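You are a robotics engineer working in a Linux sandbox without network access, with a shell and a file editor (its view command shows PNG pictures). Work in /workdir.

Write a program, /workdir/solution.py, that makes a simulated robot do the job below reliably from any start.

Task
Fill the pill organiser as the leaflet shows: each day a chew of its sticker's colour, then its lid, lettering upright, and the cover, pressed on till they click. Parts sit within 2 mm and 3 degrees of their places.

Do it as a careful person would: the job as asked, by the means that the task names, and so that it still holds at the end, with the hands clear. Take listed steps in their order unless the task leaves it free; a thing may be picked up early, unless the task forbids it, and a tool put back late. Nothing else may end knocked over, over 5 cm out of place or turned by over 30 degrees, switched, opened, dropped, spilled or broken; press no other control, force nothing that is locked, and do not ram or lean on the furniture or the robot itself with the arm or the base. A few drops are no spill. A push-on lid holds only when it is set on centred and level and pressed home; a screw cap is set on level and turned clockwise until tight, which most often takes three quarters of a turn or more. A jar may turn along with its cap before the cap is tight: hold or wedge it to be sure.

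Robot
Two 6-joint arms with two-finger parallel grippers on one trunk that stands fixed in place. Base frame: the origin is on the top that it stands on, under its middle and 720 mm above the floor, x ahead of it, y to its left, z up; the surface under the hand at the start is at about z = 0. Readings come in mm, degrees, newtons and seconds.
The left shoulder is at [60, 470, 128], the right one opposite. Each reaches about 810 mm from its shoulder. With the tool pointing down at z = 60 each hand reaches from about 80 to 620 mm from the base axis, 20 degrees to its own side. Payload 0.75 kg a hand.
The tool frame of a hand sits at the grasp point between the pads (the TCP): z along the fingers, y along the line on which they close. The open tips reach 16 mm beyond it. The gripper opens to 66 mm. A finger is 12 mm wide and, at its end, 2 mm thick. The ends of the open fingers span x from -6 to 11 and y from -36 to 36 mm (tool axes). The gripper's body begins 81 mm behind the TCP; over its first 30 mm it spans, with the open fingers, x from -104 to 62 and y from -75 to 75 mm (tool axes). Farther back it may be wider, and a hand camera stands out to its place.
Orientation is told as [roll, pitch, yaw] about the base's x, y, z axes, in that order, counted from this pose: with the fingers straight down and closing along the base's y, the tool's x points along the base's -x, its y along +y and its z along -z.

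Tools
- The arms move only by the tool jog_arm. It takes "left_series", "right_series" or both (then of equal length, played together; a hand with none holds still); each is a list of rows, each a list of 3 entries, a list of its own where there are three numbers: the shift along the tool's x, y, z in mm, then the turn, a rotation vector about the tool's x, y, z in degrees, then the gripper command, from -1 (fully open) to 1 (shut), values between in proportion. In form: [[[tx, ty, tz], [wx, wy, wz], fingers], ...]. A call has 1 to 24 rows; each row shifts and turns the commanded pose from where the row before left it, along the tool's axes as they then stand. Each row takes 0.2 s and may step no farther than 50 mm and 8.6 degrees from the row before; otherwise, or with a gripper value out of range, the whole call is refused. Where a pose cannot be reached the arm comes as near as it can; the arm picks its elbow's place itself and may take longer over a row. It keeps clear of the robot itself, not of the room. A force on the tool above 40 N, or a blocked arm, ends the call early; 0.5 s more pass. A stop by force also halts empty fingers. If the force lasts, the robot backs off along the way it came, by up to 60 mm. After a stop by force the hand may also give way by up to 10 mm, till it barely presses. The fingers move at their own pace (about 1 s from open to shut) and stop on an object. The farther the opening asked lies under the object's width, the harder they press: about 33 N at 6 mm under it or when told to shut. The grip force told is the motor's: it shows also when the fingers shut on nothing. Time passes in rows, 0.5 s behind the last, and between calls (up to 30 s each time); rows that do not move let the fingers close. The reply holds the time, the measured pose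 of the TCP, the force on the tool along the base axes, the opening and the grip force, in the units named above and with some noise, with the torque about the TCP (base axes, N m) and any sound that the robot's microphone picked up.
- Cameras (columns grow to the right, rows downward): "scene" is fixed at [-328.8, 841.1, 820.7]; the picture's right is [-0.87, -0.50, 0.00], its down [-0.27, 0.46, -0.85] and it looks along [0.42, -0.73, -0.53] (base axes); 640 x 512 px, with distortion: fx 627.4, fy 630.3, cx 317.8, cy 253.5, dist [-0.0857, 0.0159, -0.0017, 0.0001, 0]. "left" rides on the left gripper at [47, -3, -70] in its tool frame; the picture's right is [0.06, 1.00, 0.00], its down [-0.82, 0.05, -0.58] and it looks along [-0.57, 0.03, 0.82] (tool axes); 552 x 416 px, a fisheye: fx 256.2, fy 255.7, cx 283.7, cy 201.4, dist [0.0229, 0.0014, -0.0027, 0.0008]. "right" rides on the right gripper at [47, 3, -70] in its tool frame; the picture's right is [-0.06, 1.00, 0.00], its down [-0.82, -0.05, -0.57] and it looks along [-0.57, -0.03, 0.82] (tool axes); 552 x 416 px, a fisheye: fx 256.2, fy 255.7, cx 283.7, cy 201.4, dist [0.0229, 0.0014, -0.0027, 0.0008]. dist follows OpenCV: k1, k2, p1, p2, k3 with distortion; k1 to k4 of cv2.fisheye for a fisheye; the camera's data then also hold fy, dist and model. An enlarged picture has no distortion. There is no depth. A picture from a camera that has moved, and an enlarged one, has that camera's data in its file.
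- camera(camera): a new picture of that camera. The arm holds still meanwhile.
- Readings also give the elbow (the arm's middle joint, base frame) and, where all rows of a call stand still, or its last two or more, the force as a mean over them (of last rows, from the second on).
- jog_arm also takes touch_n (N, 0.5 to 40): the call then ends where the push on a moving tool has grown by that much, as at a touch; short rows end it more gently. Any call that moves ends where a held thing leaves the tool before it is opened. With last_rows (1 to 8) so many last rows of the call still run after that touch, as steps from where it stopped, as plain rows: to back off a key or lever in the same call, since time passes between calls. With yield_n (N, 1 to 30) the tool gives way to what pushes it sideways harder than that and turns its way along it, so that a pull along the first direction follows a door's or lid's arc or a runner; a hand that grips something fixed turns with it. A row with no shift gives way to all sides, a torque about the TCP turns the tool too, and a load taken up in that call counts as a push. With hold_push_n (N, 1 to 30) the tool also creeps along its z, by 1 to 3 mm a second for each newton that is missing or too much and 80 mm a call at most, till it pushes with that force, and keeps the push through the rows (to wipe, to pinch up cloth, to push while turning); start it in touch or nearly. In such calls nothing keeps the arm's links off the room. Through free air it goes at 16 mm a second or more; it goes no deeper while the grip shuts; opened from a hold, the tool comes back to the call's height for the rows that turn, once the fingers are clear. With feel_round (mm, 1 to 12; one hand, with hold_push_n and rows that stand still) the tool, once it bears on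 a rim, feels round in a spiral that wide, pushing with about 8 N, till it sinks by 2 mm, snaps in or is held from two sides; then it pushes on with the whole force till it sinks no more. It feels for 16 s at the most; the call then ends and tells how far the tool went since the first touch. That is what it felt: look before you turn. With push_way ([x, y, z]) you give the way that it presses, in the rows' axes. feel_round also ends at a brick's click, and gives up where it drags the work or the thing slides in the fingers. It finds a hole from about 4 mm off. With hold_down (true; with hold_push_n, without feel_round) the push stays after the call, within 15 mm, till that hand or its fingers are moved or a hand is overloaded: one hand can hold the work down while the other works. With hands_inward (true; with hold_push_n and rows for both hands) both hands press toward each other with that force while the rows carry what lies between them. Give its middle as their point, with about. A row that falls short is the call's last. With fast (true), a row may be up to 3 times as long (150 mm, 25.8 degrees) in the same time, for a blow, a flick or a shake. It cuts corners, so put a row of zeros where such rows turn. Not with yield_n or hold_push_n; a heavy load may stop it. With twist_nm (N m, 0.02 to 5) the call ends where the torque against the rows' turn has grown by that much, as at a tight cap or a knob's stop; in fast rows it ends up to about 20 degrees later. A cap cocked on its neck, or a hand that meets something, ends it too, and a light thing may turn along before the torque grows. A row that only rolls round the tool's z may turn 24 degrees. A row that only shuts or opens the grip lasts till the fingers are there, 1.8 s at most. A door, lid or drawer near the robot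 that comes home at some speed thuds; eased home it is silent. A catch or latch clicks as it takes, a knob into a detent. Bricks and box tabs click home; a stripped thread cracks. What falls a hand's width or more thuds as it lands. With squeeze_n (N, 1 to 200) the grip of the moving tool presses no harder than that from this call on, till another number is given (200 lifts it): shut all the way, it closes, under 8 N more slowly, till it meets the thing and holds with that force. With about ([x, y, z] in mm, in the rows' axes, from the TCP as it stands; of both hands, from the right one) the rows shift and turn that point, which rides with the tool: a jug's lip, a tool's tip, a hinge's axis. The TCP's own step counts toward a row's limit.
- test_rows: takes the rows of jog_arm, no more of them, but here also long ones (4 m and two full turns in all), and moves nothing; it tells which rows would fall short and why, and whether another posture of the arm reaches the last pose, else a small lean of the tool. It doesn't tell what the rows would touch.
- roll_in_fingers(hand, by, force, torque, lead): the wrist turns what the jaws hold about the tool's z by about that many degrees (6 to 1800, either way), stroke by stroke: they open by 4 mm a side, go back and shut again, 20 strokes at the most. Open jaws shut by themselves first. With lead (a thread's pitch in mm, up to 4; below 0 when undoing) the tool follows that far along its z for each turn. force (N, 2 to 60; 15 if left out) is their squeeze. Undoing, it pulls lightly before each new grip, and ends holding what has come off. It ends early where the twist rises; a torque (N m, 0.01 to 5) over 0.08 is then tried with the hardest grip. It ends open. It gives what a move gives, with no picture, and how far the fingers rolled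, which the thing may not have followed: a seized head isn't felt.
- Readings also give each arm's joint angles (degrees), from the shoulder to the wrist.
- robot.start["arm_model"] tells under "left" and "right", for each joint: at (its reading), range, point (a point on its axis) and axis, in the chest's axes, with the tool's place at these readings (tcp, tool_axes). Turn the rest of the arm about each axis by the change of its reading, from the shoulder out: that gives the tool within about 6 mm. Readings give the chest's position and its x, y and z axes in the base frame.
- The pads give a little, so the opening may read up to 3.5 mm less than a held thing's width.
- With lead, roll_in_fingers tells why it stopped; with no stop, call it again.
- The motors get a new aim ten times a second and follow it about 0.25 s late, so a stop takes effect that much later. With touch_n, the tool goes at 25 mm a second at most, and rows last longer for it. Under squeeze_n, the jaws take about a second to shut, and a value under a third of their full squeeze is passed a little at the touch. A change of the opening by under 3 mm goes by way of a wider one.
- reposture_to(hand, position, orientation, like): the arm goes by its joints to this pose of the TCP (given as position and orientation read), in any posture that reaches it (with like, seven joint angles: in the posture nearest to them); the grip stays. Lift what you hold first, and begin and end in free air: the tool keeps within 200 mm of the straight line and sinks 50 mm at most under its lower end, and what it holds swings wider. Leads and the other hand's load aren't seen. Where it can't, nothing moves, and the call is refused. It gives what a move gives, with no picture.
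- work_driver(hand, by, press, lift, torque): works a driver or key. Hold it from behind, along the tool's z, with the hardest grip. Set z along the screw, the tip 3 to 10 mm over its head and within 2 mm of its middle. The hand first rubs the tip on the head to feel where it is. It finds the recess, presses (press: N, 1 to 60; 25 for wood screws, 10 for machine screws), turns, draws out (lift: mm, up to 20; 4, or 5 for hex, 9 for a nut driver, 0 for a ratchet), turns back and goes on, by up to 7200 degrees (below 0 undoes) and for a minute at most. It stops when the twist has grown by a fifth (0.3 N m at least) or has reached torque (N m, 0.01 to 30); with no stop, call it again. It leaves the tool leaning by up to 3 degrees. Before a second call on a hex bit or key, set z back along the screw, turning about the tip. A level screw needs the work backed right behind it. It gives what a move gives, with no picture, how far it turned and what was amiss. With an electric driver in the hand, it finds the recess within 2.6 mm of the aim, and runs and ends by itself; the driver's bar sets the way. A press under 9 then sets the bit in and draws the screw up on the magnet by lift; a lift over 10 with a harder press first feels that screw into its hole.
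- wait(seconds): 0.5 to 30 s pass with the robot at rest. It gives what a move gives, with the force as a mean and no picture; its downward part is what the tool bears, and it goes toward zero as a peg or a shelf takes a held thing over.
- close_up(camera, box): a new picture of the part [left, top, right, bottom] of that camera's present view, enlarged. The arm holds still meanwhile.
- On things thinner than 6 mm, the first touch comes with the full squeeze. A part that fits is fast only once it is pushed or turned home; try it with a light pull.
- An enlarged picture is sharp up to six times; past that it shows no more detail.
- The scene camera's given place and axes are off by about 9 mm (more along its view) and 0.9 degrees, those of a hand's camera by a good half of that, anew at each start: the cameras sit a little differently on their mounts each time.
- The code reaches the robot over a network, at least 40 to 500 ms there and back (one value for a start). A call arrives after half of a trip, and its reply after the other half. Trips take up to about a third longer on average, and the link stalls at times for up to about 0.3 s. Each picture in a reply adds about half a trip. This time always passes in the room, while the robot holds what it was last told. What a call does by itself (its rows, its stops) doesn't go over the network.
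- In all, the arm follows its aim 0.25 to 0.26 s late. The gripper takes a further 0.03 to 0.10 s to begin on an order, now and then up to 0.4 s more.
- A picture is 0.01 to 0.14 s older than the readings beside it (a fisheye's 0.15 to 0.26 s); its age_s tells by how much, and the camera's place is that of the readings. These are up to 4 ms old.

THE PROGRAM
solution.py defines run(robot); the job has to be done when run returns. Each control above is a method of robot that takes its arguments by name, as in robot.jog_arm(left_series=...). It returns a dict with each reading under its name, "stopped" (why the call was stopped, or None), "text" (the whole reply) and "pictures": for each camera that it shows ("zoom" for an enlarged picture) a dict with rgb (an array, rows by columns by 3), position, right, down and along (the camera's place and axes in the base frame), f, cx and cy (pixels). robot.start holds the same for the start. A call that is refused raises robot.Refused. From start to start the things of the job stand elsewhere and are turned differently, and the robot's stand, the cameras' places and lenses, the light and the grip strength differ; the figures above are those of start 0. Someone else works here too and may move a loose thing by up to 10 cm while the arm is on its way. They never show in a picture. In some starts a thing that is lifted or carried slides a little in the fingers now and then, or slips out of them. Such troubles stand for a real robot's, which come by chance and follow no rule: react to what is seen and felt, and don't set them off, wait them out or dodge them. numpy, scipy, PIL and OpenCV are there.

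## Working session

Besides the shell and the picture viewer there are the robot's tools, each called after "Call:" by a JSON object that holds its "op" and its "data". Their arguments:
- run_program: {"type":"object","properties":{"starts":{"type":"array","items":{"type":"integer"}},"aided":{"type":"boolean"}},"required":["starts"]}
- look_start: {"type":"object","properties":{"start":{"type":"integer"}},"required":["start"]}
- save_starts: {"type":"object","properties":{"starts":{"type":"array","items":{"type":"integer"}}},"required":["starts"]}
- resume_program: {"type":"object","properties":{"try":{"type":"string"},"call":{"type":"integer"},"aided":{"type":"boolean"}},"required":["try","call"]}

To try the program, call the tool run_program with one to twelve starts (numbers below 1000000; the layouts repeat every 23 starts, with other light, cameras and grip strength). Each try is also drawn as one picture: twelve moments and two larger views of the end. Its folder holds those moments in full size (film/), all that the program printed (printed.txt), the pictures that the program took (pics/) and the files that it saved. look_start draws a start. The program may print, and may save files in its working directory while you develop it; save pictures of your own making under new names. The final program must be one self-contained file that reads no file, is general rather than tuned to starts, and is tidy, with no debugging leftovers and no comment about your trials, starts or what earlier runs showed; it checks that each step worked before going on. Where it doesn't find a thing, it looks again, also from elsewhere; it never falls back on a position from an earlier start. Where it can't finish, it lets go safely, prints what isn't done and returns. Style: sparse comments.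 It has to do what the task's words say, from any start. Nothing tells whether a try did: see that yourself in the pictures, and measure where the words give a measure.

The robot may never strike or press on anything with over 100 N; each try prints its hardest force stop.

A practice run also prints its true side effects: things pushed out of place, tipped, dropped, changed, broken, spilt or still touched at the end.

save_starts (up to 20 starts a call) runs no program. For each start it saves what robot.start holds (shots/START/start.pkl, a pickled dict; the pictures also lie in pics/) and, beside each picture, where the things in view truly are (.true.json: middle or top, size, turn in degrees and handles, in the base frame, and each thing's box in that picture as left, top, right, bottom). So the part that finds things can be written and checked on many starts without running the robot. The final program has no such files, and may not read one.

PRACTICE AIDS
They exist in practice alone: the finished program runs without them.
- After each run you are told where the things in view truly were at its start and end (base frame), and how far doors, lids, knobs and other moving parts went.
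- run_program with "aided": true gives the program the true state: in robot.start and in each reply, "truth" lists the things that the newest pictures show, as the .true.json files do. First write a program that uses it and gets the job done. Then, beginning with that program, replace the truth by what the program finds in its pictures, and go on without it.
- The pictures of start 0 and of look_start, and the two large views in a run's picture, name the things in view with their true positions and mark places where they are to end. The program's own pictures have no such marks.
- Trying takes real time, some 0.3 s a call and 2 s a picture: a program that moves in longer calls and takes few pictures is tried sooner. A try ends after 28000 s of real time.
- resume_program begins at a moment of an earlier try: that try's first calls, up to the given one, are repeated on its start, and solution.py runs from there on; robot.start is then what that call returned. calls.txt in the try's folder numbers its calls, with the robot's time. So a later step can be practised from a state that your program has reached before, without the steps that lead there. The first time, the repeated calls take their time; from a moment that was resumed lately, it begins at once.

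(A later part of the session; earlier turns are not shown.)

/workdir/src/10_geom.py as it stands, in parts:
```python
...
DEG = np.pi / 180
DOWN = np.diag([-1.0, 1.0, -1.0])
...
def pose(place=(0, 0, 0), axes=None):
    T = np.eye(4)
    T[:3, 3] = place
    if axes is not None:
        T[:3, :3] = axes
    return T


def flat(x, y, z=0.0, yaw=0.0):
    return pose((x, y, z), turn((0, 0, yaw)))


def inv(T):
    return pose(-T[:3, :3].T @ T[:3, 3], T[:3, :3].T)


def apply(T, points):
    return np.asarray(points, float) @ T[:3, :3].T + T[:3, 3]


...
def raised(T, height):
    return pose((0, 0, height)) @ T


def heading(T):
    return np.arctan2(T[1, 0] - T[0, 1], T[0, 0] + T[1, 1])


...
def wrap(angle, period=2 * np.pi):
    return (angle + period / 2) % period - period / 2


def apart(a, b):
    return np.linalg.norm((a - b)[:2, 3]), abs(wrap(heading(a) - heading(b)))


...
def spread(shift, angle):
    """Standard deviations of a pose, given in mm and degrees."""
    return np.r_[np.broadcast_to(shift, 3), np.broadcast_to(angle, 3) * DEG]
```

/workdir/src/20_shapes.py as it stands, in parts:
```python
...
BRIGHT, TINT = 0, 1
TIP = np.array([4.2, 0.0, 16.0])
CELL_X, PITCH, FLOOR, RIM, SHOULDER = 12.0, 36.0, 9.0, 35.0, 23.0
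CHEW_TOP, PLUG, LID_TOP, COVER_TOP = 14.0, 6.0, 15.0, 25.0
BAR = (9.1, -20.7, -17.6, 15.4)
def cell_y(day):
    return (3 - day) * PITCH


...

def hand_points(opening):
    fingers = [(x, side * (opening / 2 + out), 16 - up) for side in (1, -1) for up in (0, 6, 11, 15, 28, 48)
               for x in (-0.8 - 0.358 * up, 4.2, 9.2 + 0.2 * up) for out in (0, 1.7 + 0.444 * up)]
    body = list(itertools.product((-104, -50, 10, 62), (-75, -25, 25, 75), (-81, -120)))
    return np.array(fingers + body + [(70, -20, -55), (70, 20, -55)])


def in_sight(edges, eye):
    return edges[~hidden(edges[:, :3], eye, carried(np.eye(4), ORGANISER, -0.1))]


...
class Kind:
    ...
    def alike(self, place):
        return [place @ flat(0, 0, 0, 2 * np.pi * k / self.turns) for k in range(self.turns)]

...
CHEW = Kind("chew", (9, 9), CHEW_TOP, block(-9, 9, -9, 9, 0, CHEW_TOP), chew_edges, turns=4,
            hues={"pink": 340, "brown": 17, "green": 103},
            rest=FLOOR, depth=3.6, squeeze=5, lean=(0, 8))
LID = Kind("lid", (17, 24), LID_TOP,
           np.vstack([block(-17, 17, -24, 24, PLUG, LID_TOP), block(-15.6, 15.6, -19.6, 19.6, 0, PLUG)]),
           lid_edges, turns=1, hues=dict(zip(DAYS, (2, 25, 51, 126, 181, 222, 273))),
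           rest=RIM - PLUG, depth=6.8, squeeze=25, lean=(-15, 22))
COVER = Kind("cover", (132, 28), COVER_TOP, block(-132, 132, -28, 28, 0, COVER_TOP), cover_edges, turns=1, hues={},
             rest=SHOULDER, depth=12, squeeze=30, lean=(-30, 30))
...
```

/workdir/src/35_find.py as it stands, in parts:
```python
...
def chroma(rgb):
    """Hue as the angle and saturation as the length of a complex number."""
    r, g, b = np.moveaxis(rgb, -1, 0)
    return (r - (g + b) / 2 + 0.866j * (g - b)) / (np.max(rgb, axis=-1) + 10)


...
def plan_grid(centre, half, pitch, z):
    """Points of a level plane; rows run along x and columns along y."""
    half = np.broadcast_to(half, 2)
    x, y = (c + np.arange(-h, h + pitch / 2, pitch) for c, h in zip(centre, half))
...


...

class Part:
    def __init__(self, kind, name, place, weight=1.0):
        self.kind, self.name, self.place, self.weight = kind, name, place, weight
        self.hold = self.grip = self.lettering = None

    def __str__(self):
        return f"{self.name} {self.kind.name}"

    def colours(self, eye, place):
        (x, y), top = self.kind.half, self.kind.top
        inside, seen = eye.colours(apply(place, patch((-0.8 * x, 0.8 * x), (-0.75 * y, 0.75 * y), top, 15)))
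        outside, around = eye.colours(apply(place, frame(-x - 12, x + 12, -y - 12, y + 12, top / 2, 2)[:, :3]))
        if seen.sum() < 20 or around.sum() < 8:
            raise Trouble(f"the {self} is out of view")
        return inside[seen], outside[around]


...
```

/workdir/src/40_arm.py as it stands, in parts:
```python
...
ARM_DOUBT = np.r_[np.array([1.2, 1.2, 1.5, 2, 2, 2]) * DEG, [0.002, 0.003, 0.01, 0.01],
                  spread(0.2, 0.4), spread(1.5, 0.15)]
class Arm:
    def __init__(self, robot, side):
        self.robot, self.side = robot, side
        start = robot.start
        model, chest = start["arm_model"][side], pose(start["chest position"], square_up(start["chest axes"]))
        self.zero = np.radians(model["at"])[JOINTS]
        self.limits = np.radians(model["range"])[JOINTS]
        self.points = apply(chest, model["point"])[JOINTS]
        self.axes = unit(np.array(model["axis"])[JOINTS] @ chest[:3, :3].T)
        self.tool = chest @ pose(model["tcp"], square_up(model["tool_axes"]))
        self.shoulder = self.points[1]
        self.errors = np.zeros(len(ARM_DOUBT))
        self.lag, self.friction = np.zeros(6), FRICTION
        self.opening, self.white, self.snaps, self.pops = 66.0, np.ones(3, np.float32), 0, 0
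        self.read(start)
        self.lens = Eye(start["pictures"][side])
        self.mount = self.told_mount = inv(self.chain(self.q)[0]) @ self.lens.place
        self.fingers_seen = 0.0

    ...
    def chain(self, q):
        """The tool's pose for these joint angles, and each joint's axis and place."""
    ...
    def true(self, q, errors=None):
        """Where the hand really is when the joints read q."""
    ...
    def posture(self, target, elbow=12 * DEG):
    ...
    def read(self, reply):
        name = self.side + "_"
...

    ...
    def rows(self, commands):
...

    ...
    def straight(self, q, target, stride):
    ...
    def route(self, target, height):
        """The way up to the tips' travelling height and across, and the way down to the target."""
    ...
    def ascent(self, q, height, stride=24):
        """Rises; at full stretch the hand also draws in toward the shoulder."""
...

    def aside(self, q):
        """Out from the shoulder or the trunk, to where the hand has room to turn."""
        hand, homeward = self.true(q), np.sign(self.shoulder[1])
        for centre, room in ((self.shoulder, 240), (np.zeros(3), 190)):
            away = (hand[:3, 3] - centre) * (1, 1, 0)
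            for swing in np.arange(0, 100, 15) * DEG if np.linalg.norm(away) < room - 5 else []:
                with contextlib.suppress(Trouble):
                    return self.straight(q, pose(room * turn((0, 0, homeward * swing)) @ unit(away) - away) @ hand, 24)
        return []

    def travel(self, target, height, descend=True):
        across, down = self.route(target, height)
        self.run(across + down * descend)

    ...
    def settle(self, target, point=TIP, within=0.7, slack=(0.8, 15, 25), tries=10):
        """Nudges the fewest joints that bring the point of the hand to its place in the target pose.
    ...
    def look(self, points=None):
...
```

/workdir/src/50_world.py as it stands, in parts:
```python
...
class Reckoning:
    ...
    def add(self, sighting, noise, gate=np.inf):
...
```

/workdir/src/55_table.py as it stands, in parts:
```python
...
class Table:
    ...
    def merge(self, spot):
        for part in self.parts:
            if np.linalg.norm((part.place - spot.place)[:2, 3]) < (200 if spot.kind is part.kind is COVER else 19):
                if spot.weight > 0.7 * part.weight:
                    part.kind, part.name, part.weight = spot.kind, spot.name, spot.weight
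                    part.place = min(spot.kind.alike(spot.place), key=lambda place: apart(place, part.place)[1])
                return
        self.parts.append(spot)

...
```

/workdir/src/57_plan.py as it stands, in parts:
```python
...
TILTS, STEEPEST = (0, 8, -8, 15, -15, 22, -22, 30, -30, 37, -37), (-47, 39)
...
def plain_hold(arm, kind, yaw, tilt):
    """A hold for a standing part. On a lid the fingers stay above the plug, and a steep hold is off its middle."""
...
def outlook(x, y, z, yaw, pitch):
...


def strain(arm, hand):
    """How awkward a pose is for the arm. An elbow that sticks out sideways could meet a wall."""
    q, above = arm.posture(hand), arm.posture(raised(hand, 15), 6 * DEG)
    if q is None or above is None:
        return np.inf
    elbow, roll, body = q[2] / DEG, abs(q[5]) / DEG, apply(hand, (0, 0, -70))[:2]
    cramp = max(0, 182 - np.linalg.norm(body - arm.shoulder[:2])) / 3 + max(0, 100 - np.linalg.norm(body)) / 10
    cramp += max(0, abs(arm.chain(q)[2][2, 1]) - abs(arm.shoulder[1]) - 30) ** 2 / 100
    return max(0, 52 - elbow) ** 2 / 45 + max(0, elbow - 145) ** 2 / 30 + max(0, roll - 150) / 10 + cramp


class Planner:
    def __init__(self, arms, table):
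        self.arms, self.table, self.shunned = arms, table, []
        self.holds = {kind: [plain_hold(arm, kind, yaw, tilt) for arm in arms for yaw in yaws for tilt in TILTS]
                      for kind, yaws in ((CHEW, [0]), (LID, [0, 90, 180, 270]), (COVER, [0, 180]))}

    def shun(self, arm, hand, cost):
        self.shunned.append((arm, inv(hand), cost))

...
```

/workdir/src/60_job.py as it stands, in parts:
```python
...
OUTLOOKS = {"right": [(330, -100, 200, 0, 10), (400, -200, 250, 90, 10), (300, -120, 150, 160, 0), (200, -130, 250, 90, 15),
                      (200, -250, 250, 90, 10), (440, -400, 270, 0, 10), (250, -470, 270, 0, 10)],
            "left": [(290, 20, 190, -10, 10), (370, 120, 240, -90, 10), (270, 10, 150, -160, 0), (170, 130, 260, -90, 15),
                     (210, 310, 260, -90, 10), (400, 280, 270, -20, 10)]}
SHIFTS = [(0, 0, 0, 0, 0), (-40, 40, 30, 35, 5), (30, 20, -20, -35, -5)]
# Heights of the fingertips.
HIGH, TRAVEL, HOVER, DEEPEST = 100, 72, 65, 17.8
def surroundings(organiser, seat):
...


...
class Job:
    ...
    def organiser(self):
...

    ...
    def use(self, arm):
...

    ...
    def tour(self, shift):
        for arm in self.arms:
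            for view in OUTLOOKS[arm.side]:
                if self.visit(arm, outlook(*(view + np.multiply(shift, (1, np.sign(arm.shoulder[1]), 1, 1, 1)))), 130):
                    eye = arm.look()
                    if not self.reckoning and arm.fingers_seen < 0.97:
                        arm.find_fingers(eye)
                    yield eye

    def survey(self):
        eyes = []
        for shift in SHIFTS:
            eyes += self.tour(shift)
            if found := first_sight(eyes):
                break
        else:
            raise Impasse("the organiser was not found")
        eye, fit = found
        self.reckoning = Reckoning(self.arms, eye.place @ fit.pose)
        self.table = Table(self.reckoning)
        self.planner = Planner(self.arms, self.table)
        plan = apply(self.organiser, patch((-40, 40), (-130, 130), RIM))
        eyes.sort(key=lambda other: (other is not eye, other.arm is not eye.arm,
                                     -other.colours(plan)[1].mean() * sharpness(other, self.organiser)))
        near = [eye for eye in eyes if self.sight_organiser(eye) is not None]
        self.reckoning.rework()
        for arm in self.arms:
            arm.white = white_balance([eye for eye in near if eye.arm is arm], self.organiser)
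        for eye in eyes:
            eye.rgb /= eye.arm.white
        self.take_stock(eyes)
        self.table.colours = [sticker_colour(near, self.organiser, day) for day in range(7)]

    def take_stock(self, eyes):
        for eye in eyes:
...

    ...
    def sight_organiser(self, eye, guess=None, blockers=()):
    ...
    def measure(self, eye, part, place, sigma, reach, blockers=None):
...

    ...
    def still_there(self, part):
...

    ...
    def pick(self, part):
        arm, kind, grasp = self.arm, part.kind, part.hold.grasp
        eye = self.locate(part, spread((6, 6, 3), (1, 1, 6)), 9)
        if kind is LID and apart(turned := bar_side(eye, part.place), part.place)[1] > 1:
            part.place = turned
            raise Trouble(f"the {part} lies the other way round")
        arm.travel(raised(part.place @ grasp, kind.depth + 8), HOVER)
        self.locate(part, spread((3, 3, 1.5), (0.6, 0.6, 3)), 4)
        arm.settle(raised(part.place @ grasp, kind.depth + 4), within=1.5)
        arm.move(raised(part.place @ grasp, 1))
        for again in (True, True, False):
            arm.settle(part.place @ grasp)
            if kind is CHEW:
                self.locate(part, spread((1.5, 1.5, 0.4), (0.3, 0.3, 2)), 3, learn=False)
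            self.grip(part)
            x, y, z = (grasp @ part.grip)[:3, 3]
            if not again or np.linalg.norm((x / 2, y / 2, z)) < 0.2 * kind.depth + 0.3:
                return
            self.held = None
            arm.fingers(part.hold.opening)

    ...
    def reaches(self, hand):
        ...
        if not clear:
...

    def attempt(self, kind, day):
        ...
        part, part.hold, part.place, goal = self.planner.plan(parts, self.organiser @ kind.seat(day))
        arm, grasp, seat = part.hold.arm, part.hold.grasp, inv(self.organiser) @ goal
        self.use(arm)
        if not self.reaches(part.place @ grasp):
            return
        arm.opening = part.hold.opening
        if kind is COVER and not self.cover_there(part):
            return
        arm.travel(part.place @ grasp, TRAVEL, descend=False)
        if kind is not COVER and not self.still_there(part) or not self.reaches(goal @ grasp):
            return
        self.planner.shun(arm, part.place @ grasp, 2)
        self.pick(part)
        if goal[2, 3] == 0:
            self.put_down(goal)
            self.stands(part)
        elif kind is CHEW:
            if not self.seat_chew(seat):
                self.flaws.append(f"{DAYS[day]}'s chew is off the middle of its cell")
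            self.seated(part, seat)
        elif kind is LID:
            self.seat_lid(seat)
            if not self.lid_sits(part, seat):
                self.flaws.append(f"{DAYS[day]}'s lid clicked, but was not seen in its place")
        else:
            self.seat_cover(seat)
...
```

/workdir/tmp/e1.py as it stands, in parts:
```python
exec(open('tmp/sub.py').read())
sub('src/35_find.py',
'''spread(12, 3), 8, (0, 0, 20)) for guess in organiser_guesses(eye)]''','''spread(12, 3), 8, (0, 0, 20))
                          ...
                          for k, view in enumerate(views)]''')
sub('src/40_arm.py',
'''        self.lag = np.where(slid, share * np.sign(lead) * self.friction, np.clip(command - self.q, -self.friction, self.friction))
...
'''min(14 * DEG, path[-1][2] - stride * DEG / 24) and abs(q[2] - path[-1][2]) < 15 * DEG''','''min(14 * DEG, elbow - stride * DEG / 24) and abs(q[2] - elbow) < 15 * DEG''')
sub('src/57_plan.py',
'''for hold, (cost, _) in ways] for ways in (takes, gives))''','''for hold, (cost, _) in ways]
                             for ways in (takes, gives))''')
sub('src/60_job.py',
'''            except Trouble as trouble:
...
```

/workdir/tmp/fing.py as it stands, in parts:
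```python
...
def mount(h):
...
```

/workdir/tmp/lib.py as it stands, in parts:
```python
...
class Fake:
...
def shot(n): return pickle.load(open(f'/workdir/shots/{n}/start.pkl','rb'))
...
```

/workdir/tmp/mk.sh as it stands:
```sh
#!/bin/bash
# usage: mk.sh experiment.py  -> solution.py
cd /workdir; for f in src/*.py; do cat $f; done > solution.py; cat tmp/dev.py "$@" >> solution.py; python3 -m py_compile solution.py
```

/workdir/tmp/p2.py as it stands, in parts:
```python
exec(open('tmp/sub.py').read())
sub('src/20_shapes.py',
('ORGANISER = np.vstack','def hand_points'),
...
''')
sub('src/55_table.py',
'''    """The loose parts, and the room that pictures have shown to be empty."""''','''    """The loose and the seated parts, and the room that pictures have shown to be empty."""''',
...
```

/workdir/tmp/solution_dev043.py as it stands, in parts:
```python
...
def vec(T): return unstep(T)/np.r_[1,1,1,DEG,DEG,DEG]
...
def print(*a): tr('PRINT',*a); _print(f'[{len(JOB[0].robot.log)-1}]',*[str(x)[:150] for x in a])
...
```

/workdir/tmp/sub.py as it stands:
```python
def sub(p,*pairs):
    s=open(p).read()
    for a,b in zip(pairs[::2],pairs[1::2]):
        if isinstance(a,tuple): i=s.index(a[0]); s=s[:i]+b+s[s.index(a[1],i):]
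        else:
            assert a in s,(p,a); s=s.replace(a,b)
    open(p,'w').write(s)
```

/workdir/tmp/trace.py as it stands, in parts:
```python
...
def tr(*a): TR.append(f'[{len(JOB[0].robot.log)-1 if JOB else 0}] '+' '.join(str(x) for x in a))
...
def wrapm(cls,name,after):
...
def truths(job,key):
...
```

```bash
cd /workdir && python3 - <<'E'
exec(open('tmp/sub.py').read())
sub('src/35_find.py','class Part:\n','''def side_wall(eyes, side):
    """How far out to this side the table ends at something else, seen as a long straight step in hue."""
    grid, total, weight = plan_grid((330, side * 720), (170, 220), 4, 0), 0, 1e-3
    for eye in eyes:
        rgb, seen = eye.colours(grid)
        tone, ray = chroma(rgb), np.linalg.norm(grid[:, 3:-3] - eye.place[:3, 3], axis=2)
        near = seen[:, 6:] * seen[:, :-6] * (eye.place[2, 3] / ray) ** 4
        total, weight = total + near * (tone[:, 6:] - tone[:, :-6]), weight + near
    steps = np.hypot(*np.median([np.real(total / weight), np.imag(total / weight)], 1))
    return abs(grid[0, 3 + steps.argmax(), 1]) if steps.max() > 0.04 else np.inf


class Part:
''',"        self.hold = self.grip = self.lettering = None\n","        self.hold = self.grip = self.lettering = None\n        self.bar_read = False\n")
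sub('src/40_arm.py',"        self.shoulder = self.points[1]\n","        self.shoulder, self.wall = self.points[1], np.inf\n",
('    def aside(self, q):','    def travel(self'),'''    def aside(self, q):
        """The shortest way to where the hand has room to turn, clear of the shoulder, the trunk and the wall."""
        hand = self.true(q)
        shifts = np.array(sorted(plan_grid((0, 0), 200, 20, 0).reshape(-1, 3), key=np.linalg.norm))
        x, y, _ = (hand[:3, 3] + shifts).T
        roomy = ((np.hypot(x - self.shoulder[0], y - self.shoulder[1]) > 232) & (np.hypot(x, y) > 182)
                 & (y * np.sign(self.shoulder[1]) < max(self.wall - 200, 430)))
        for shift in [] if roomy[0] else shifts[roomy][:60]:
            with contextlib.suppress(Trouble):
                return self.straight(q, pose(shift) @ hand, 24)
        return []

''')
sub('src/55_table.py',"                    part.place = min(spot.kind.alike(spot.place), key=lambda place: apart(place, part.place)[1])\n",
'''                    ways = spot.kind.alike(spot.place) + [spot.place @ flat(0, 0, 0, np.pi)] * part.bar_read
                    part.place = min(ways, key=lambda place: apart(place, part.place)[1])
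''')
sub('src/57_plan.py',('    """How awkward a pose is for the arm.','class Planner'),'''    """How awkward a pose is for the arm, and how near it brings the elbow, the wrist or the hand to a wall."""
    q, above = arm.posture(hand), arm.posture(raised(hand, 15), 6 * DEG)
    if q is None or above is None:
        return np.inf
    elbow, roll, body = q[2] / DEG, abs(q[5]) / DEG, apply(hand, (0, 0, -70))[:2]
    cramp = max(0, 182 - np.linalg.norm(body - arm.shoulder[:2])) / 3 + max(0, 100 - np.linalg.norm(body)) / 10
    joints = np.abs(arm.chain(q)[2][:, 1])
    cramp += max(0, joints[2] - abs(arm.shoulder[1]) - 30) ** 2 / 100
    cramp += max(0, max(joints[4] + 70, np.abs(apply(hand, BODY)[:, 1]).max()) + 25 - arm.wall) ** 2 / 25
    return max(0, 52 - elbow) ** 2 / 45 + max(0, elbow - 145) ** 2 / 30 + max(0, roll - 150) / 10 + cramp


''')
sub('src/20_shapes.py',('def hand_points(opening):','def in_sight'),'''def hand_points(opening):
    fingers = [(x, side * (opening / 2 + out), 16 - up) for side in (1, -1) for up in (0, 6, 11, 15, 28, 48)
               for x in (-0.8 - 0.358 * up, 4.2, 9.2 + 0.2 * up) for out in (0, 1.7 + 0.444 * up)]
    return np.vstack([fingers, BODY])


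''',"TIP = np.array([4.2, 0.0, 16.0])\n","TIP = np.array([4.2, 0.0, 16.0])\nBODY = np.array([*itertools.product((-104, -50, 10, 62), (-75, -25, 25, 75), (-81, -120)), (70, -20, -55), (70, 20, -55)])\n")
sub('src/60_job.py',"(250, -470, 270, 0, 10)]","(250, -450, 270, 0, 10)]",
"SHIFTS = [(0, 0, 0, 0, 0), (-40, 40, 30, 35, 5), (30, 20, -20, -35, -5)]","SHIFTS = [(0, 0, 0, 0, 0), (-40, 0, 30, 35, 5), (30, 0, -20, -35, -5)]",
"outlook(*(view + np.multiply(shift, (1, np.sign(arm.shoulder[1]), 1, 1, 1))))","outlook(*np.add(view, shift))",
"        self.take_stock(eyes)\n        self.table.colours","        self.take_stock(eyes)\n        for arm in self.arms:\n            arm.wall = side_wall(eyes, np.sign(arm.shoulder[1]))\n        self.table.colours",
"            part.place = turned\n","            part.place, part.bar_read = turned, True\n",
('        arm.travel(part.place @ grasp, TRAVEL, descend=False)','        if goal[2, 3] == 0:'),'''        try:
            arm.travel(part.place @ grasp, TRAVEL, descend=False)
            if kind is not COVER and not self.still_there(part) or not self.reaches(goal @ grasp):
                return
            self.planner.shun(arm, part.place @ grasp, 2)
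            self.pick(part)
        except Stop:
            self.planner.shun(arm, part.place @ grasp, 20)
            raise
''')
E
cat tmp/t84.py
```

```text
exec(open('/workdir/tmp/lib.py').read())
import sys
st=shot(1000); R=Fake(st); arms=[Arm(R,s) for s in OUTLOOKS]; rng=np.random.default_rng(int(sys.argv[1]))
C=collections.Counter()
def rnd(arm):
    while True:
        kind=[CHEW,LID][rng.integers(2)]
        h=plain_hold(arm,kind,[0,90][rng.integers(2)],TILTS[rng.integers(len(TILTS))])
        hand=flat(rng.uniform(20,600),rng.uniform(-600,450),0,rng.uniform(0,6.3))@h.grasp
        if strain(arm,hand)<25: return hand
for k in range(500):
    arm=arms[k%2]; arm.errors=rng.normal(size=len(ARM_DOUBT))*ARM_DOUBT*0.8; a=rnd(arm); arm.q=arm.ascent(arm.posture(a),HOVER)[-1]
    for name,goal,h in (('park',outlook(300,0.9*arm.shoulder[1],250,0,0),130),('other',rnd(arm),TRAVEL)):
        try:
            p=sum(arm.route(goal,h),[]); rows=arm.rows(p)
            s=max(np.linalg.norm(r[0]) for r in rows); t=max(np.linalg.norm(r[1]) for r in rows)
            if s>48 or t>8.3: C[name,'big']+=1; print(name,'big',arm.side,round(s),round(t,1),vec(a@pose(axes=DOWN)),vec(goal@pose(axes=DOWN)))
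            else: C[name,'ok']+=1
        except Trouble: C[name,'fail']+=1; print(name,'fail',arm.side,vec(a@pose(axes=DOWN)),vec(goal@pose(axes=DOWN)))
print(C)
```

```bash
cd /workdir && python3 - <<'E'
exec(open('tmp/sub.py').read())
sub('src/40_arm.py',"max(self.wall - 200, 430)","self.wall - 200")
E
cat > tmp/t94.py <<'E'
exec(open('/workdir/tmp/lib.py').read())
import sys
st=shot(1000); R=Fake(st); arms=[Arm(R,s) for s in OUTLOOKS]; rng=np.random.default_rng(int(sys.argv[1]))
C=collections.Counter(); worst=[]
def ext(arm,q): return max(abs(arm.chain(q)[2][4,1])+65,np.abs(apply(arm.true(q),BODY)[:,1]).max())
def rnd(arm):
    while True:
        kind=[CHEW,LID][rng.integers(2)]
        h=plain_hold(arm,kind,[0,90][rng.integers(2)],TILTS[rng.integers(len(TILTS))])
        hand=flat(rng.uniform(20,600),rng.uniform(-650,450),0,rng.uniform(0,6.3))@h.grasp
        if strain(arm,hand)<25: return hand
for k in range(400):
    arm=arms[k%2]; arm.wall=rng.choice([630,680,730,780] if arm.side=='right' else [512,560,np.inf]); arm.errors=rng.normal(size=len(ARM_DOUBT))*ARM_DOUBT*0.8; a=rnd(arm); arm.q=arm.ascent(arm.posture(a),HOVER)[-1]
    for name,goal,h in (('park',outlook(300,0.9*arm.shoulder[1],250,0,0),130),('other',rnd(arm),TRAVEL)):
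        try:
            p=sum(arm.route(goal,h),[]); rows=arm.rows(p)
            if not rows: continue
            s=max(np.linalg.norm(r[0]) for r in rows); t=max(np.linalg.norm(r[1]) for r in rows)
            over=max(ext(arm,q) for q in p)-arm.wall
            if arm.side=='right':
                worst.append(over)
                if over>0: print('over',round(over),arm.wall,round(ext(arm,arm.q)-arm.wall),round(ext(arm,p[-1])-arm.wall),name,vec(a@pose(axes=DOWN)),vec(goal@pose(axes=DOWN)))
            near=min(np.hypot(*(arm.true(q)[:2,3]-arm.shoulder[:2])) for q in p)-min(np.hypot(*(arm.true(q)[:2,3]-arm.shoulder[:2])) for q in (arm.q,p[-1]))
            if s>48 or t>8.3: C[name,'big']+=1; print(name,'big',arm.side,round(s),round(t,1),vec(a@pose(axes=DOWN)),vec(goal@pose(axes=DOWN)))
            else: C[name,'ok']+=1
        except Trouble: C[name,'fail']+=1; print(name,'fail',arm.side,vec(a@pose(axes=DOWN)),vec(goal@pose(axes=DOWN)))
print(C,np.percentile(worst,[50,90,99,100]))
if sys.argv[1]=='1':
  for arm in arms:
    arm.errors*=0; arm.wall=np.inf
    for sh in SHIFTS:
        qs=[arm.posture(outlook(*np.add(v,sh)),4*DEG) for v in OUTLOOKS[arm.side]]
        print(arm.side,sh,[None if q is None else int(ext(arm,q)) for q in qs])
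E
for s in 1 2 3; do python3 tmp/t94.py $s > tmp/o$s.txt 2>&1 & done; wait; cat tmp/o1.txt tmp/o2.txt tmp/o3.txt | cut -c1-170
```

```text
over 32 730 -582 -29 other [127.5 -11.4  20.  -35.1  14.6 130.9] [  49.3 -584.4   26.9    5.5  -14.3   41.8]
Counter({('park', 'ok'): 400, ('other', 'ok'): 400}) [-182.1  -65.8  -15.6   32. ]
right (0, 0, 0, 0, 0) [175, 259, 211, 183, 309, 475, 524]
right (-40, 0, 30, 35, 5) [183, 274, 221, 198, 324, 483, 533]
right (30, 0, -20, -35, -5) [226, 287, 222, 211, 337, 526, 576]
left (0, 0, 0, 0, 0) [102, 179, 101, 183, 369, 366]
left (-40, 0, 30, 35, 5) [143, None, 126, 198, 384, 386]
left (30, 0, -20, -35, -5) [113, 207, 107, 211, 397, 367]
Counter({('park', 'ok'): 400, ('other', 'ok'): 400}) [-204.9  -63.5  -11.    -4.9]
over 222 780 -516 -41 other [ 591.5 -154.1   23.9   21.3    3.1 -162. ] [  40.6 -580.    18.5   44.5   16.7 -132.9]
Counter({('park', 'ok'): 400, ('other', 'ok'): 400}) [-182.1  -70.4   -7.6  222.1]
```

```bash
cd /workdir && cat > tmp/audit.py <<'E'
MAXREC=12; MAXT=8
LAST={}
def _keep(s,r,part,seat):
    if part.kind is CHEW: LAST[round(3-seat[1,3]/PITCH)]=(inv(CHEW.seat(round(3-seat[1,3]/PITCH)))@seat@r[1])[:2,3][::-1]*(1,-1)
wrapm(Job,'inspect',_keep)
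def audit(job,days,tag):
    arm=job.arms[0]; job.use(arm); arm.opening=66; out=[]
    for day in days:
        part=[p for p in job.table.seated if p.kind is CHEW][day]
        hands=[job.organiser@outlook(CELL_X,cell_y(day),150,yaw,22)@pose(-arm.mount[:3,3]) for yaw in (90,-90,0,180)]
        hand=min(hands[:2],key=lambda h:strain(arm,h))
        arm.travel(hand,HOVER); arm.settle(hand,within=2.5,tries=2)
        seat=CHEW.seat(day); eye=arm.look(surroundings(job.organiser,seat)); org=job.sight_organiser(eye,job.organiser)
        if org is None: out.append(f'{day}:?'); continue
        fit=job.measure(eye,part,org@seat,spread((3,3,.2),(.4,.4,4)),4)
        p=apply(inv(org)@eye.place@fit.pose,(0,0,CHEW_TOP))-(CELL_X,cell_y(day),0)
        o=truths(job,'pill org'); c=apply(job.organiser@seat,(0,0,0)); ts=sorted(truths(job,'chew'),key=lambda t:np.hypot(*(t['centre'][:2]-c[:2])))
        t=(np.array(ts[0]['centre'][:2])-o[0]['centre'][:2]-(CELL_X,cell_y(day))) if o and ts else None
        tr('AUDIT',tag,day,part,'last',LAST[day],'top',p[:2],round(fit.share,2),'yaw',round(wrap(heading(inv(org)@eye.place@fit.pose),np.pi/2)/DEG,1),'truth',t,o and o[0]['centre'][:2],'cam',apply(inv(org),eye.place[:3,3])-(CELL_X,cell_y(day),0))
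_att0=Job.attempt; AUD=set()
def _attempt(s,kind,day):
    if kind is LID and day in (0,3,6) and day not in AUD:
        AUD.add(day); audit(s,range(day,7),day)
    _att0(s,kind,day)
Job.attempt=_attempt
E
tmp/mk.sh tmp/trace.py tmp/audit.py; python3 - <<'E'
exec(open('/workdir/tmp/lib.py').read())
off=flat(1,0.3,0,0); r=(inv(CHEW.seat(2))@CHEW.seat(2)@off)[:2,3][::-1]*(1,-1); print(r,(CHEW.seat(2)@off)[:2,3]-CHEW.seat(2)[:2,3])
E
```

```text
[ 0.3 -1. ] [ 0.3 -1. ]
```

Call:
{"op": "run_program", "data": {"starts": [85,82,91,92,93,94], "aided": true}}

```text
start 85: the program ran to its end; ended at 1132 s after 660 calls; force stops 0; side effects: none; picture: runs/048_start85/film.png
truly, at the start (base frame, mm): calcium chew middle [313.0, 199.0, 7.0], turned 11.0 degrees; iron chew middle [448.0, 203.0, 7.0], turned -137.0 degrees; calcium chew middle [142.0, -15.0, 7.0], turned 142.0 degrees; zinc chew middle [191.0, -94.0, 7.0], turned -161.0 degrees; iron chew middle [409.0, 195.0, 7.0], turned -164.0 degrees; calcium chew middle [401.0, 297.0, 7.0], turned 150.0 degrees; zinc chew middle [250.0, 215.0, 7.0], turned 93.0 degrees; monday lid middle [527.0, -459.0, 8.0], turned -126.0 degrees; tuesday lid middle [211.0, -146.0, 8.0], turned 105.0 degrees; wednesday lid middle [372.0, -352.0, 8.0], turned 72.0 degrees; thursday lid middle [249.0, -376.0, 8.0], turned -48.0 degrees; friday lid middle [197.0, -549.0, 8.0], turned 10.0 degrees; saturday lid middle [335.0, -447.0, 8.0], turned -120.0 degrees; sunday lid middle [135.0, -298.0, 8.0], turned -51.0 degrees; organiser cover middle [423.0, -24.0, 13.0], turned 92.0 degrees; pill organiser middle [318.0, -90.0, 20.0], turned -90.0 degrees
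truly, at the end (base frame, mm): calcium chew middle [332.0, -161.0, 16.0], turned -90.0 degrees; zinc chew middle [332.0, -90.0, 16.0], turned -90.0 degrees; iron chew middle [332.0, -124.0, 16.0], turned 90.0 degrees; zinc chew middle [332.0, -195.0, 16.0], turned -90.0 degrees; monday lid middle [331.0, 19.0, 37.0], turned -91.0 degrees; tuesday lid middle [331.0, -17.0, 37.0], turned -90.0 degrees; wednesday lid middle [331.0, -53.0, 37.0], turned -90.0 degrees; thursday lid middle [331.0, -89.0, 37.0], turned -90.0 degrees; friday lid middle [331.0, -125.0, 37.0], turned -90.0 degrees; saturday lid middle [331.0, -161.0, 37.0], turned -90.0 degrees; sunday lid middle [331.0, -197.0, 37.0], turned -90.0 degrees; organiser cover middle [331.0, -89.0, 35.0], turned 90.0 degrees; lane divider middle [377.0, 407.0, 30.0], turned -90.0 degrees; lane divider middle [377.0, 443.0, 30.0], turned -90.0 degrees; price ticket middle [230.0, 392.0, 29.0], turned -90.0 degrees; lane divider middle [377.0, 371.0, 30.0], turned -90.0 degrees
[660] The organiser is filled and closed.
i0:1.2/0.3 i0:0.5/0.4 c0:0.6/0.6 i1:1.0/0.4 c1:0.8/0.1 i2:0.3/0.5 c2:0.4/0.0 i3:1.0/0.4 c3:1.3/0.2 i4:0.5/0.8 c4:0.4/0.4 i5:0.7/0.0 c5:0.6/0.1 i6:0.6/0.7 c6:1.1/0.3 left 0 calls 661 clock 1132.2 real 1418 MB 469

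start 82: the program ran to its end; ended at 1388 s after 724 calls; force stops 0; side effects: none; picture: runs/048_start82/film.png
truly, at the start (base frame, mm): calcium chew middle [423.0, 374.0, 7.0], turned -25.0 degrees; iron chew middle [234.0, 93.0, 7.0], turned 67.0 degrees; calcium chew middle [403.0, 211.0, 7.0], turned 148.0 degrees; zinc chew middle [192.0, 108.0, 7.0], turned -95.0 degrees; iron chew middle [451.0, 160.0, 7.0], turned -119.0 degrees; calcium chew middle [167.0, 144.0, 7.0], turned 105.0 degrees; zinc chew middle [168.0, 211.0, 7.0], turned -11.0 degrees; monday lid middle [302.0, -441.0, 8.0], turned -108.0 degrees; tuesday lid middle [271.0, -228.0, 8.0], turned -156.0 degrees; wednesday lid middle [182.0, -103.0, 8.0], turned -158.0 degrees; thursday lid middle [217.0, -21.0, 8.0], turned 114.0 degrees; friday lid middle [220.0, -343.0, 8.0], turned -122.0 degrees; saturday lid middle [467.0, -414.0, 8.0], turned -115.0 degrees; sunday lid middle [378.0, -367.0, 8.0], turned -119.0 degrees; organiser cover middle [448.0, -71.0, 13.0], turned -104.0 degrees; pill organiser middle [318.0, -40.0, 20.0], turned -90.0 degrees
truly, at the end (base frame, mm): calcium chew middle [331.0, -112.0, 16.0], turned 0.0 degrees; calcium chew middle [332.0, 68.0, 16.0], turned -179.0 degrees; zinc chew middle [332.0, -146.0, 16.0], turned -91.0 degrees; iron chew middle [332.0, 33.0, 16.0], turned 90.0 degrees; monday lid middle [331.0, 69.0, 37.0], turned -90.0 degrees; tuesday lid middle [331.0, 33.0, 37.0], turned -90.0 degrees; wednesday lid middle [331.0, -3.0, 37.0], turned -90.0 degrees; thursday lid middle [331.0, -39.0, 37.0], turned -90.0 degrees; friday lid middle [331.0, -75.0, 37.0], turned -90.0 degrees; saturday lid middle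 [331.0, -111.0, 37.0], turned -90.0 degrees; sunday lid middle [331.0, -147.0, 37.0], turned -90.0 degrees; organiser cover middle [331.0, -39.0, 35.0], turned -90.0 degrees; price ticket middle [230.0, 442.0, 29.0], turned -90.0 degrees; lane divider middle [377.0, 421.0, 30.0], turned -90.0 degrees; lane divider middle [377.0, 457.0, 30.0], turned -90.0 degrees; price ticket middle [230.0, 354.0, 29.0], turned -90.0 degrees
[267] Trying again: the left arm was stopped: stopped in row 16 (left hand): the held thing left the tool; the commanded pose is now the measured one
[282] Trying again: a move of the left arm was refused: row 1 steps farther than a row can; nothing moved
[723] The organiser is filled and closed.
i0:0.4/0.7 c0:0.5/0.6 i1:0.2/0.2 c1:0.2/0.1 i2:0.8/0.3 c2:1.0/0.4 i3:1.6/0.8 c3:1.7/0.7 i3:1.6/0.7 i3:1.1/0.2 c3:1.3/0.0 i4:0.4/0.4 c4:0.7/0.1 i5:0.8/1.3 c5:1.2/0.6 i6:0.8/0.1 c6:1.7/0.1 i6:1.6/0.6 i6:0.5/0.4 c6:0.6/0.8 left 0 calls 724 clock 1387.6 real 1632 MB 441

start 91: the program ran to its end; ended at 935 s after 612 calls; force stops 0; side effects: none; picture: runs/048_start91/film.png
truly, at the start (base frame, mm): calcium chew middle [85.0, 9.0, 7.0], turned 26.0 degrees; iron chew middle [306.0, 260.0, 7.0], turned 24.0 degrees; calcium chew middle [56.0, 244.0, 7.0], turned -13.0 degrees; zinc chew middle [124.0, -32.0, 7.0], turned 119.0 degrees; iron chew middle [130.0, 22.0, 7.0], turned 152.0 degrees; calcium chew middle [157.0, 133.0, 7.0], turned -64.0 degrees; zinc chew middle [319.0, 126.0, 7.0], turned -32.0 degrees; monday lid middle [146.0, -298.0, 8.0], turned 127.0 degrees; tuesday lid middle [93.0, -141.0, 8.0], turned -179.0 degrees; wednesday lid middle [326.0, -356.0, 8.0], turned 26.0 degrees; thursday lid middle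 [159.0, -142.0, 8.0], turned -80.0 degrees; friday lid middle [384.0, -442.0, 8.0], turned -15.0 degrees; saturday lid middle [278.0, -453.0, 8.0], turned -108.0 degrees; sunday lid middle [393.0, -184.0, 8.0], turned -76.0 degrees; organiser cover middle [392.0, 8.0, 13.0], turned -91.0 degrees; lane divider middle [327.0, 457.0, 30.0], turned -90.0 degrees
truly, at the end (base frame, mm): calcium chew middle [281.0, -111.0, 16.0], turned 90.0 degrees; iron chew middle [281.0, 34.0, 16.0], turned -90.0 degrees; calcium chew middle [281.0, -2.0, 16.0], turned -89.0 degrees; zinc chew middle [281.0, -146.0, 16.0], turned 90.0 degrees; iron chew middle [280.0, -76.0, 16.0], turned -90.0 degrees; zinc chew middle [282.0, -40.0, 16.0], turned 180.0 degrees; monday lid middle [281.0, 69.0, 37.0], turned -90.0 degrees; tuesday lid middle [281.0, 33.0, 37.0], turned -90.0 degrees; wednesday lid middle [281.0, -3.0, 37.0], turned -90.0 degrees; thursday lid middle [281.0, -39.0, 37.0], turned -90.0 degrees; friday lid middle [281.0, -75.0, 37.0], turned -90.0 degrees; saturday lid middle [281.0, -111.0, 37.0], turned -90.0 degrees; sunday lid middle [281.0, -147.0, 37.0], turned -90.0 degrees; organiser cover middle [281.0, -39.0, 35.0], turned -90.0 degrees; lane divider middle [327.0, 421.0, 30.0], turned -90.0 degrees; lane divider middle [327.0, 457.0, 30.0], turned -90.0 degrees
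[612] The organiser is filled and closed.
i0:0.3/0.0 c0:0.6/0.5 i1:0.4/0.0 c1:0.4/0.3 i2:0.5/0.2 c2:0.7/0.5 i3:1.2/0.5 c3:0.9/0.2 i4:0.8/0.4 c4:1.0/0.1 i5:0.5/0.5 c5:0.4/0.0 i6:1.1/0.0 c6:1.5/0.2 left 0 calls 613 clock 935.2 real 1263 MB 449

start 92: the program ran to its end; ended at 916 s after 583 calls; force stops 0; side effects: none; picture: runs/048_start92/film.png
truly, at the start (base frame, mm): calcium chew middle [345.0, 181.0, 7.0], turned -69.0 degrees; iron chew middle [140.0, 135.0, 7.0], turned -126.0 degrees; calcium chew middle [183.0, -38.0, 7.0], turned -140.0 degrees; zinc chew middle [352.0, 103.0, 7.0], turned -167.0 degrees; iron chew middle [348.0, 287.0, 7.0], turned -123.0 degrees; calcium chew middle [226.0, 66.0, 7.0], turned 55.0 degrees; zinc chew middle [80.0, -60.0, 7.0], turned -177.0 degrees; monday lid middle [256.0, -294.0, 8.0], turned 91.0 degrees; tuesday lid middle [434.0, -341.0, 8.0], turned -75.0 degrees; wednesday lid middle [562.0, -345.0, 8.0], turned 71.0 degrees; thursday lid middle [157.0, -145.0, 8.0], turned 151.0 degrees; friday lid middle [350.0, -343.0, 8.0], turned 74.0 degrees; saturday lid middle [256.0, -513.0, 8.0], turned 51.0 degrees; sunday lid middle [232.0, -186.0, 8.0], turned -5.0 degrees; organiser cover middle [452.0, -57.0, 13.0], turned -78.0 degrees; pill organiser middle [318.0, -90.0, 20.0], turned -90.0 degrees
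truly, at the end (base frame, mm): calcium chew middle [329.0, 17.0, 16.0], turned 90.0 degrees; zinc chew middle [331.0, -198.0, 16.0], turned 0.0 degrees; monday lid middle [330.0, 18.0, 37.0], turned -90.0 degrees; tuesday lid middle [330.0, -18.0, 37.0], turned -90.0 degrees; wednesday lid middle [330.0, -54.0, 37.0], turned -90.0 degrees; thursday lid middle [329.0, -90.0, 37.0], turned -90.0 degrees; friday lid middle [329.0, -126.0, 37.0], turned -90.0 degrees; saturday lid middle [329.0, -162.0, 37.0], turned -90.0 degrees; sunday lid middle [329.0, -198.0, 37.0], turned -90.0 degrees; organiser cover middle [329.0, -90.0, 35.0], turned -90.0 degrees; price ticket middle [230.0, 392.0, 29.0], turned -90.0 degrees; lane divider middle [377.0, 407.0, 30.0], turned -90.0 degrees; lane divider middle [377.0, 443.0, 30.0], turned -90.0 degrees; price ticket middle [230.0, 480.0, 29.0], turned -90.0 degrees; lane divider middle [377.0, 371.0, 30.0], turned -90.0 degrees; lane divider middle [377.0, 479.0, 30.0], turned -90.0 degrees
[583] The organiser is filled and closed.
i0:0.4/0.1 c0:0.6/0.1 i1:1.1/0.2 c1:0.8/0.3 i2:0.7/0.8 c2:0.8/0.1 i3:0.1/0.7 c3:0.3/0.3 i4:0.1/0.4 c4:0.4/0.2 i5:0.2/0.3 c5:0.4/0.3 i6:0.4/0.7 c6:0.1/0.7 left 0 calls 584 clock 915.5 real 1198 MB 402

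start 93: the program ran to its end; ended at 1242 s after 749 calls; force stops 0; side effects: none; picture: runs/048_start93/film.png
truly, at the start (base frame, mm): calcium chew middle [414.0, 141.0, 7.0], turned 129.0 degrees; iron chew middle [479.0, 79.0, 7.0], turned -35.0 degrees; calcium chew middle [250.0, 106.0, 7.0], turned 116.0 degrees; zinc chew middle [328.0, 137.0, 7.0], turned -13.0 degrees; iron chew middle [298.0, 90.0, 7.0], turned 137.0 degrees; calcium chew middle [164.0, 64.0, 7.0], turned -97.0 degrees; zinc chew middle [283.0, 249.0, 7.0], turned -161.0 degrees; monday lid middle [516.0, -401.0, 8.0], turned 30.0 degrees; tuesday lid middle [203.0, -277.0, 8.0], turned 90.0 degrees; wednesday lid middle [403.0, -488.0, 8.0], turned -127.0 degrees; thursday lid middle [366.0, -322.0, 8.0], turned 23.0 degrees; friday lid middle [122.0, -92.0, 8.0], turned -55.0 degrees; saturday lid middle [264.0, -370.0, 8.0], turned -128.0 degrees; sunday lid middle [188.0, -446.0, 8.0], turned -122.0 degrees; organiser cover middle [463.0, -138.0, 13.0], turned -82.0 degrees; pill organiser middle [318.0, -90.0, 20.0], turned -90.0 degrees
truly, at the end (base frame, mm): zinc chew middle [329.0, -197.0, 16.0], turned -90.0 degrees; monday lid middle [329.0, 19.0, 37.0], turned -90.0 degrees; tuesday lid middle [329.0, -17.0, 37.0], turned -90.0 degrees; wednesday lid middle [329.0, -53.0, 37.0], turned -90.0 degrees; thursday lid middle [329.0, -89.0, 37.0], turned -90.0 degrees; friday lid middle [329.0, -125.0, 37.0], turned -90.0 degrees; saturday lid middle [329.0, -161.0, 37.0], turned -90.0 degrees; sunday lid middle [329.0, -197.0, 37.0], turned -90.0 degrees; organiser cover middle [329.0, -89.0, 35.0], turned -90.0 degrees; price ticket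 middle [230.0, 392.0, 29.0], turned -90.0 degrees; lane divider middle [377.0, 443.0, 30.0], turned -90.0 degrees; price ticket middle [230.0, 480.0, 29.0], turned -90.0 degrees; lane divider middle [377.0, 407.0, 30.0], turned -90.0 degrees; lane divider middle [377.0, 479.0, 30.0], turned -90.0 degrees; lane divider middle [377.0, 371.0, 30.0], turned -90.0 degrees; ticket holder middle [230.0, 392.0, 8.0], turned -90.0 degrees
[673] Trying again: the clear cover did not click
[710] Trying again: the clear cover did not click
[749] The organiser is filled and closed.
i0:0.6/0.1 c0:0.6/0.3 i1:0.2/0.2 c1:0.4/0.7 i2:0.2/0.4 c2:0.5/0.8 i3:0.3/0.5 c3:0.4/0.1 i4:0.5/0.2 c4:0.6/0.6 i5:1.6/0.5 i5:0.8/0.1 c5:0.7/0.4 i6:0.3/0.0 c6:0.6/0.4 left 0 calls 750 clock 1241.5 real 1607 MB 442

start 94: the program ran to its end; ended at 878 s after 605 calls; force stops 0; side effects: none; picture: runs/048_start94/film.png
truly, at the start (base frame, mm): calcium chew middle [246.0, 137.0, 7.0], turned -3.0 degrees; iron chew middle [294.0, 158.0, 7.0], turned -96.0 degrees; calcium chew middle [308.0, 197.0, 7.0], turned 26.0 degrees; zinc chew middle [339.0, 330.0, 7.0], turned 6.0 degrees; iron chew middle [236.0, -122.0, 7.0], turned -12.0 degrees; calcium chew middle [514.0, -148.0, 7.0], turned -178.0 degrees; zinc chew middle [185.0, 18.0, 7.0], turned -40.0 degrees; monday lid middle [367.0, -299.0, 8.0], turned 111.0 degrees; tuesday lid middle [402.0, -482.0, 8.0], turned 71.0 degrees; wednesday lid middle [455.0, -291.0, 8.0], turned -171.0 degrees; thursday lid middle [352.0, -405.0, 8.0], turned -37.0 degrees; friday lid middle [120.0, -287.0, 8.0], turned -179.0 degrees; saturday lid middle [186.0, -157.0, 8.0], turned -91.0 degrees; sunday lid middle [90.0,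 -170.0, 8.0], turned -12.0 degrees; organiser cover middle [426.0, -88.0, 13.0], turned -91.0 degrees; pill organiser middle [318.0, -40.0, 20.0], turned -90.0 degrees
truly, at the end (base frame, mm): zinc chew middle [331.0, -38.0, 16.0], turned 180.0 degrees; iron chew middle [332.0, -75.0, 16.0], turned 90.0 degrees; calcium chew middle [331.0, -111.0, 16.0], turned 90.0 degrees; monday lid middle [331.0, 69.0, 37.0], turned -90.0 degrees; tuesday lid middle [331.0, 33.0, 37.0], turned -90.0 degrees; wednesday lid middle [331.0, -3.0, 37.0], turned -90.0 degrees; thursday lid middle [331.0, -39.0, 37.0], turned -90.0 degrees; friday lid middle [331.0, -75.0, 37.0], turned -90.0 degrees; saturday lid middle [331.0, -111.0, 37.0], turned -90.0 degrees; sunday lid middle [331.0, -147.0, 37.0], turned -90.0 degrees; organiser cover middle [331.0, -39.0, 35.0], turned -90.0 degrees; lane divider middle [377.0, 421.0, 30.0], turned -90.0 degrees; lane divider middle [377.0, 457.0, 30.0], turned -90.0 degrees; price ticket middle [230.0, 442.0, 29.0], turned -90.0 degrees; lane divider middle [377.0, 493.0, 30.0], turned -90.0 degrees; price ticket middle [230.0, 354.0, 29.0], turned -90.0 degrees
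[515] Trying again: the Saturday lid is not where it was
[605] The organiser is filled and closed.
i0:0.5/0.3 c0:0.6/0.0 i1:1.0/0.0 c1:1.2/0.3 i2:1.3/0.9 i2:0.7/0.4 c2:0.4/0.1 i3:0.8/0.1 c3:0.6/0.6 i4:0.9/0.2 c4:0.7/0.1 i5:0.2/0.3 c5:0.5/0.3 i6:0.9/0.1 c6:0.9/0.1 left 0 calls 606 clock 877.5 real 1209 MB 408
```

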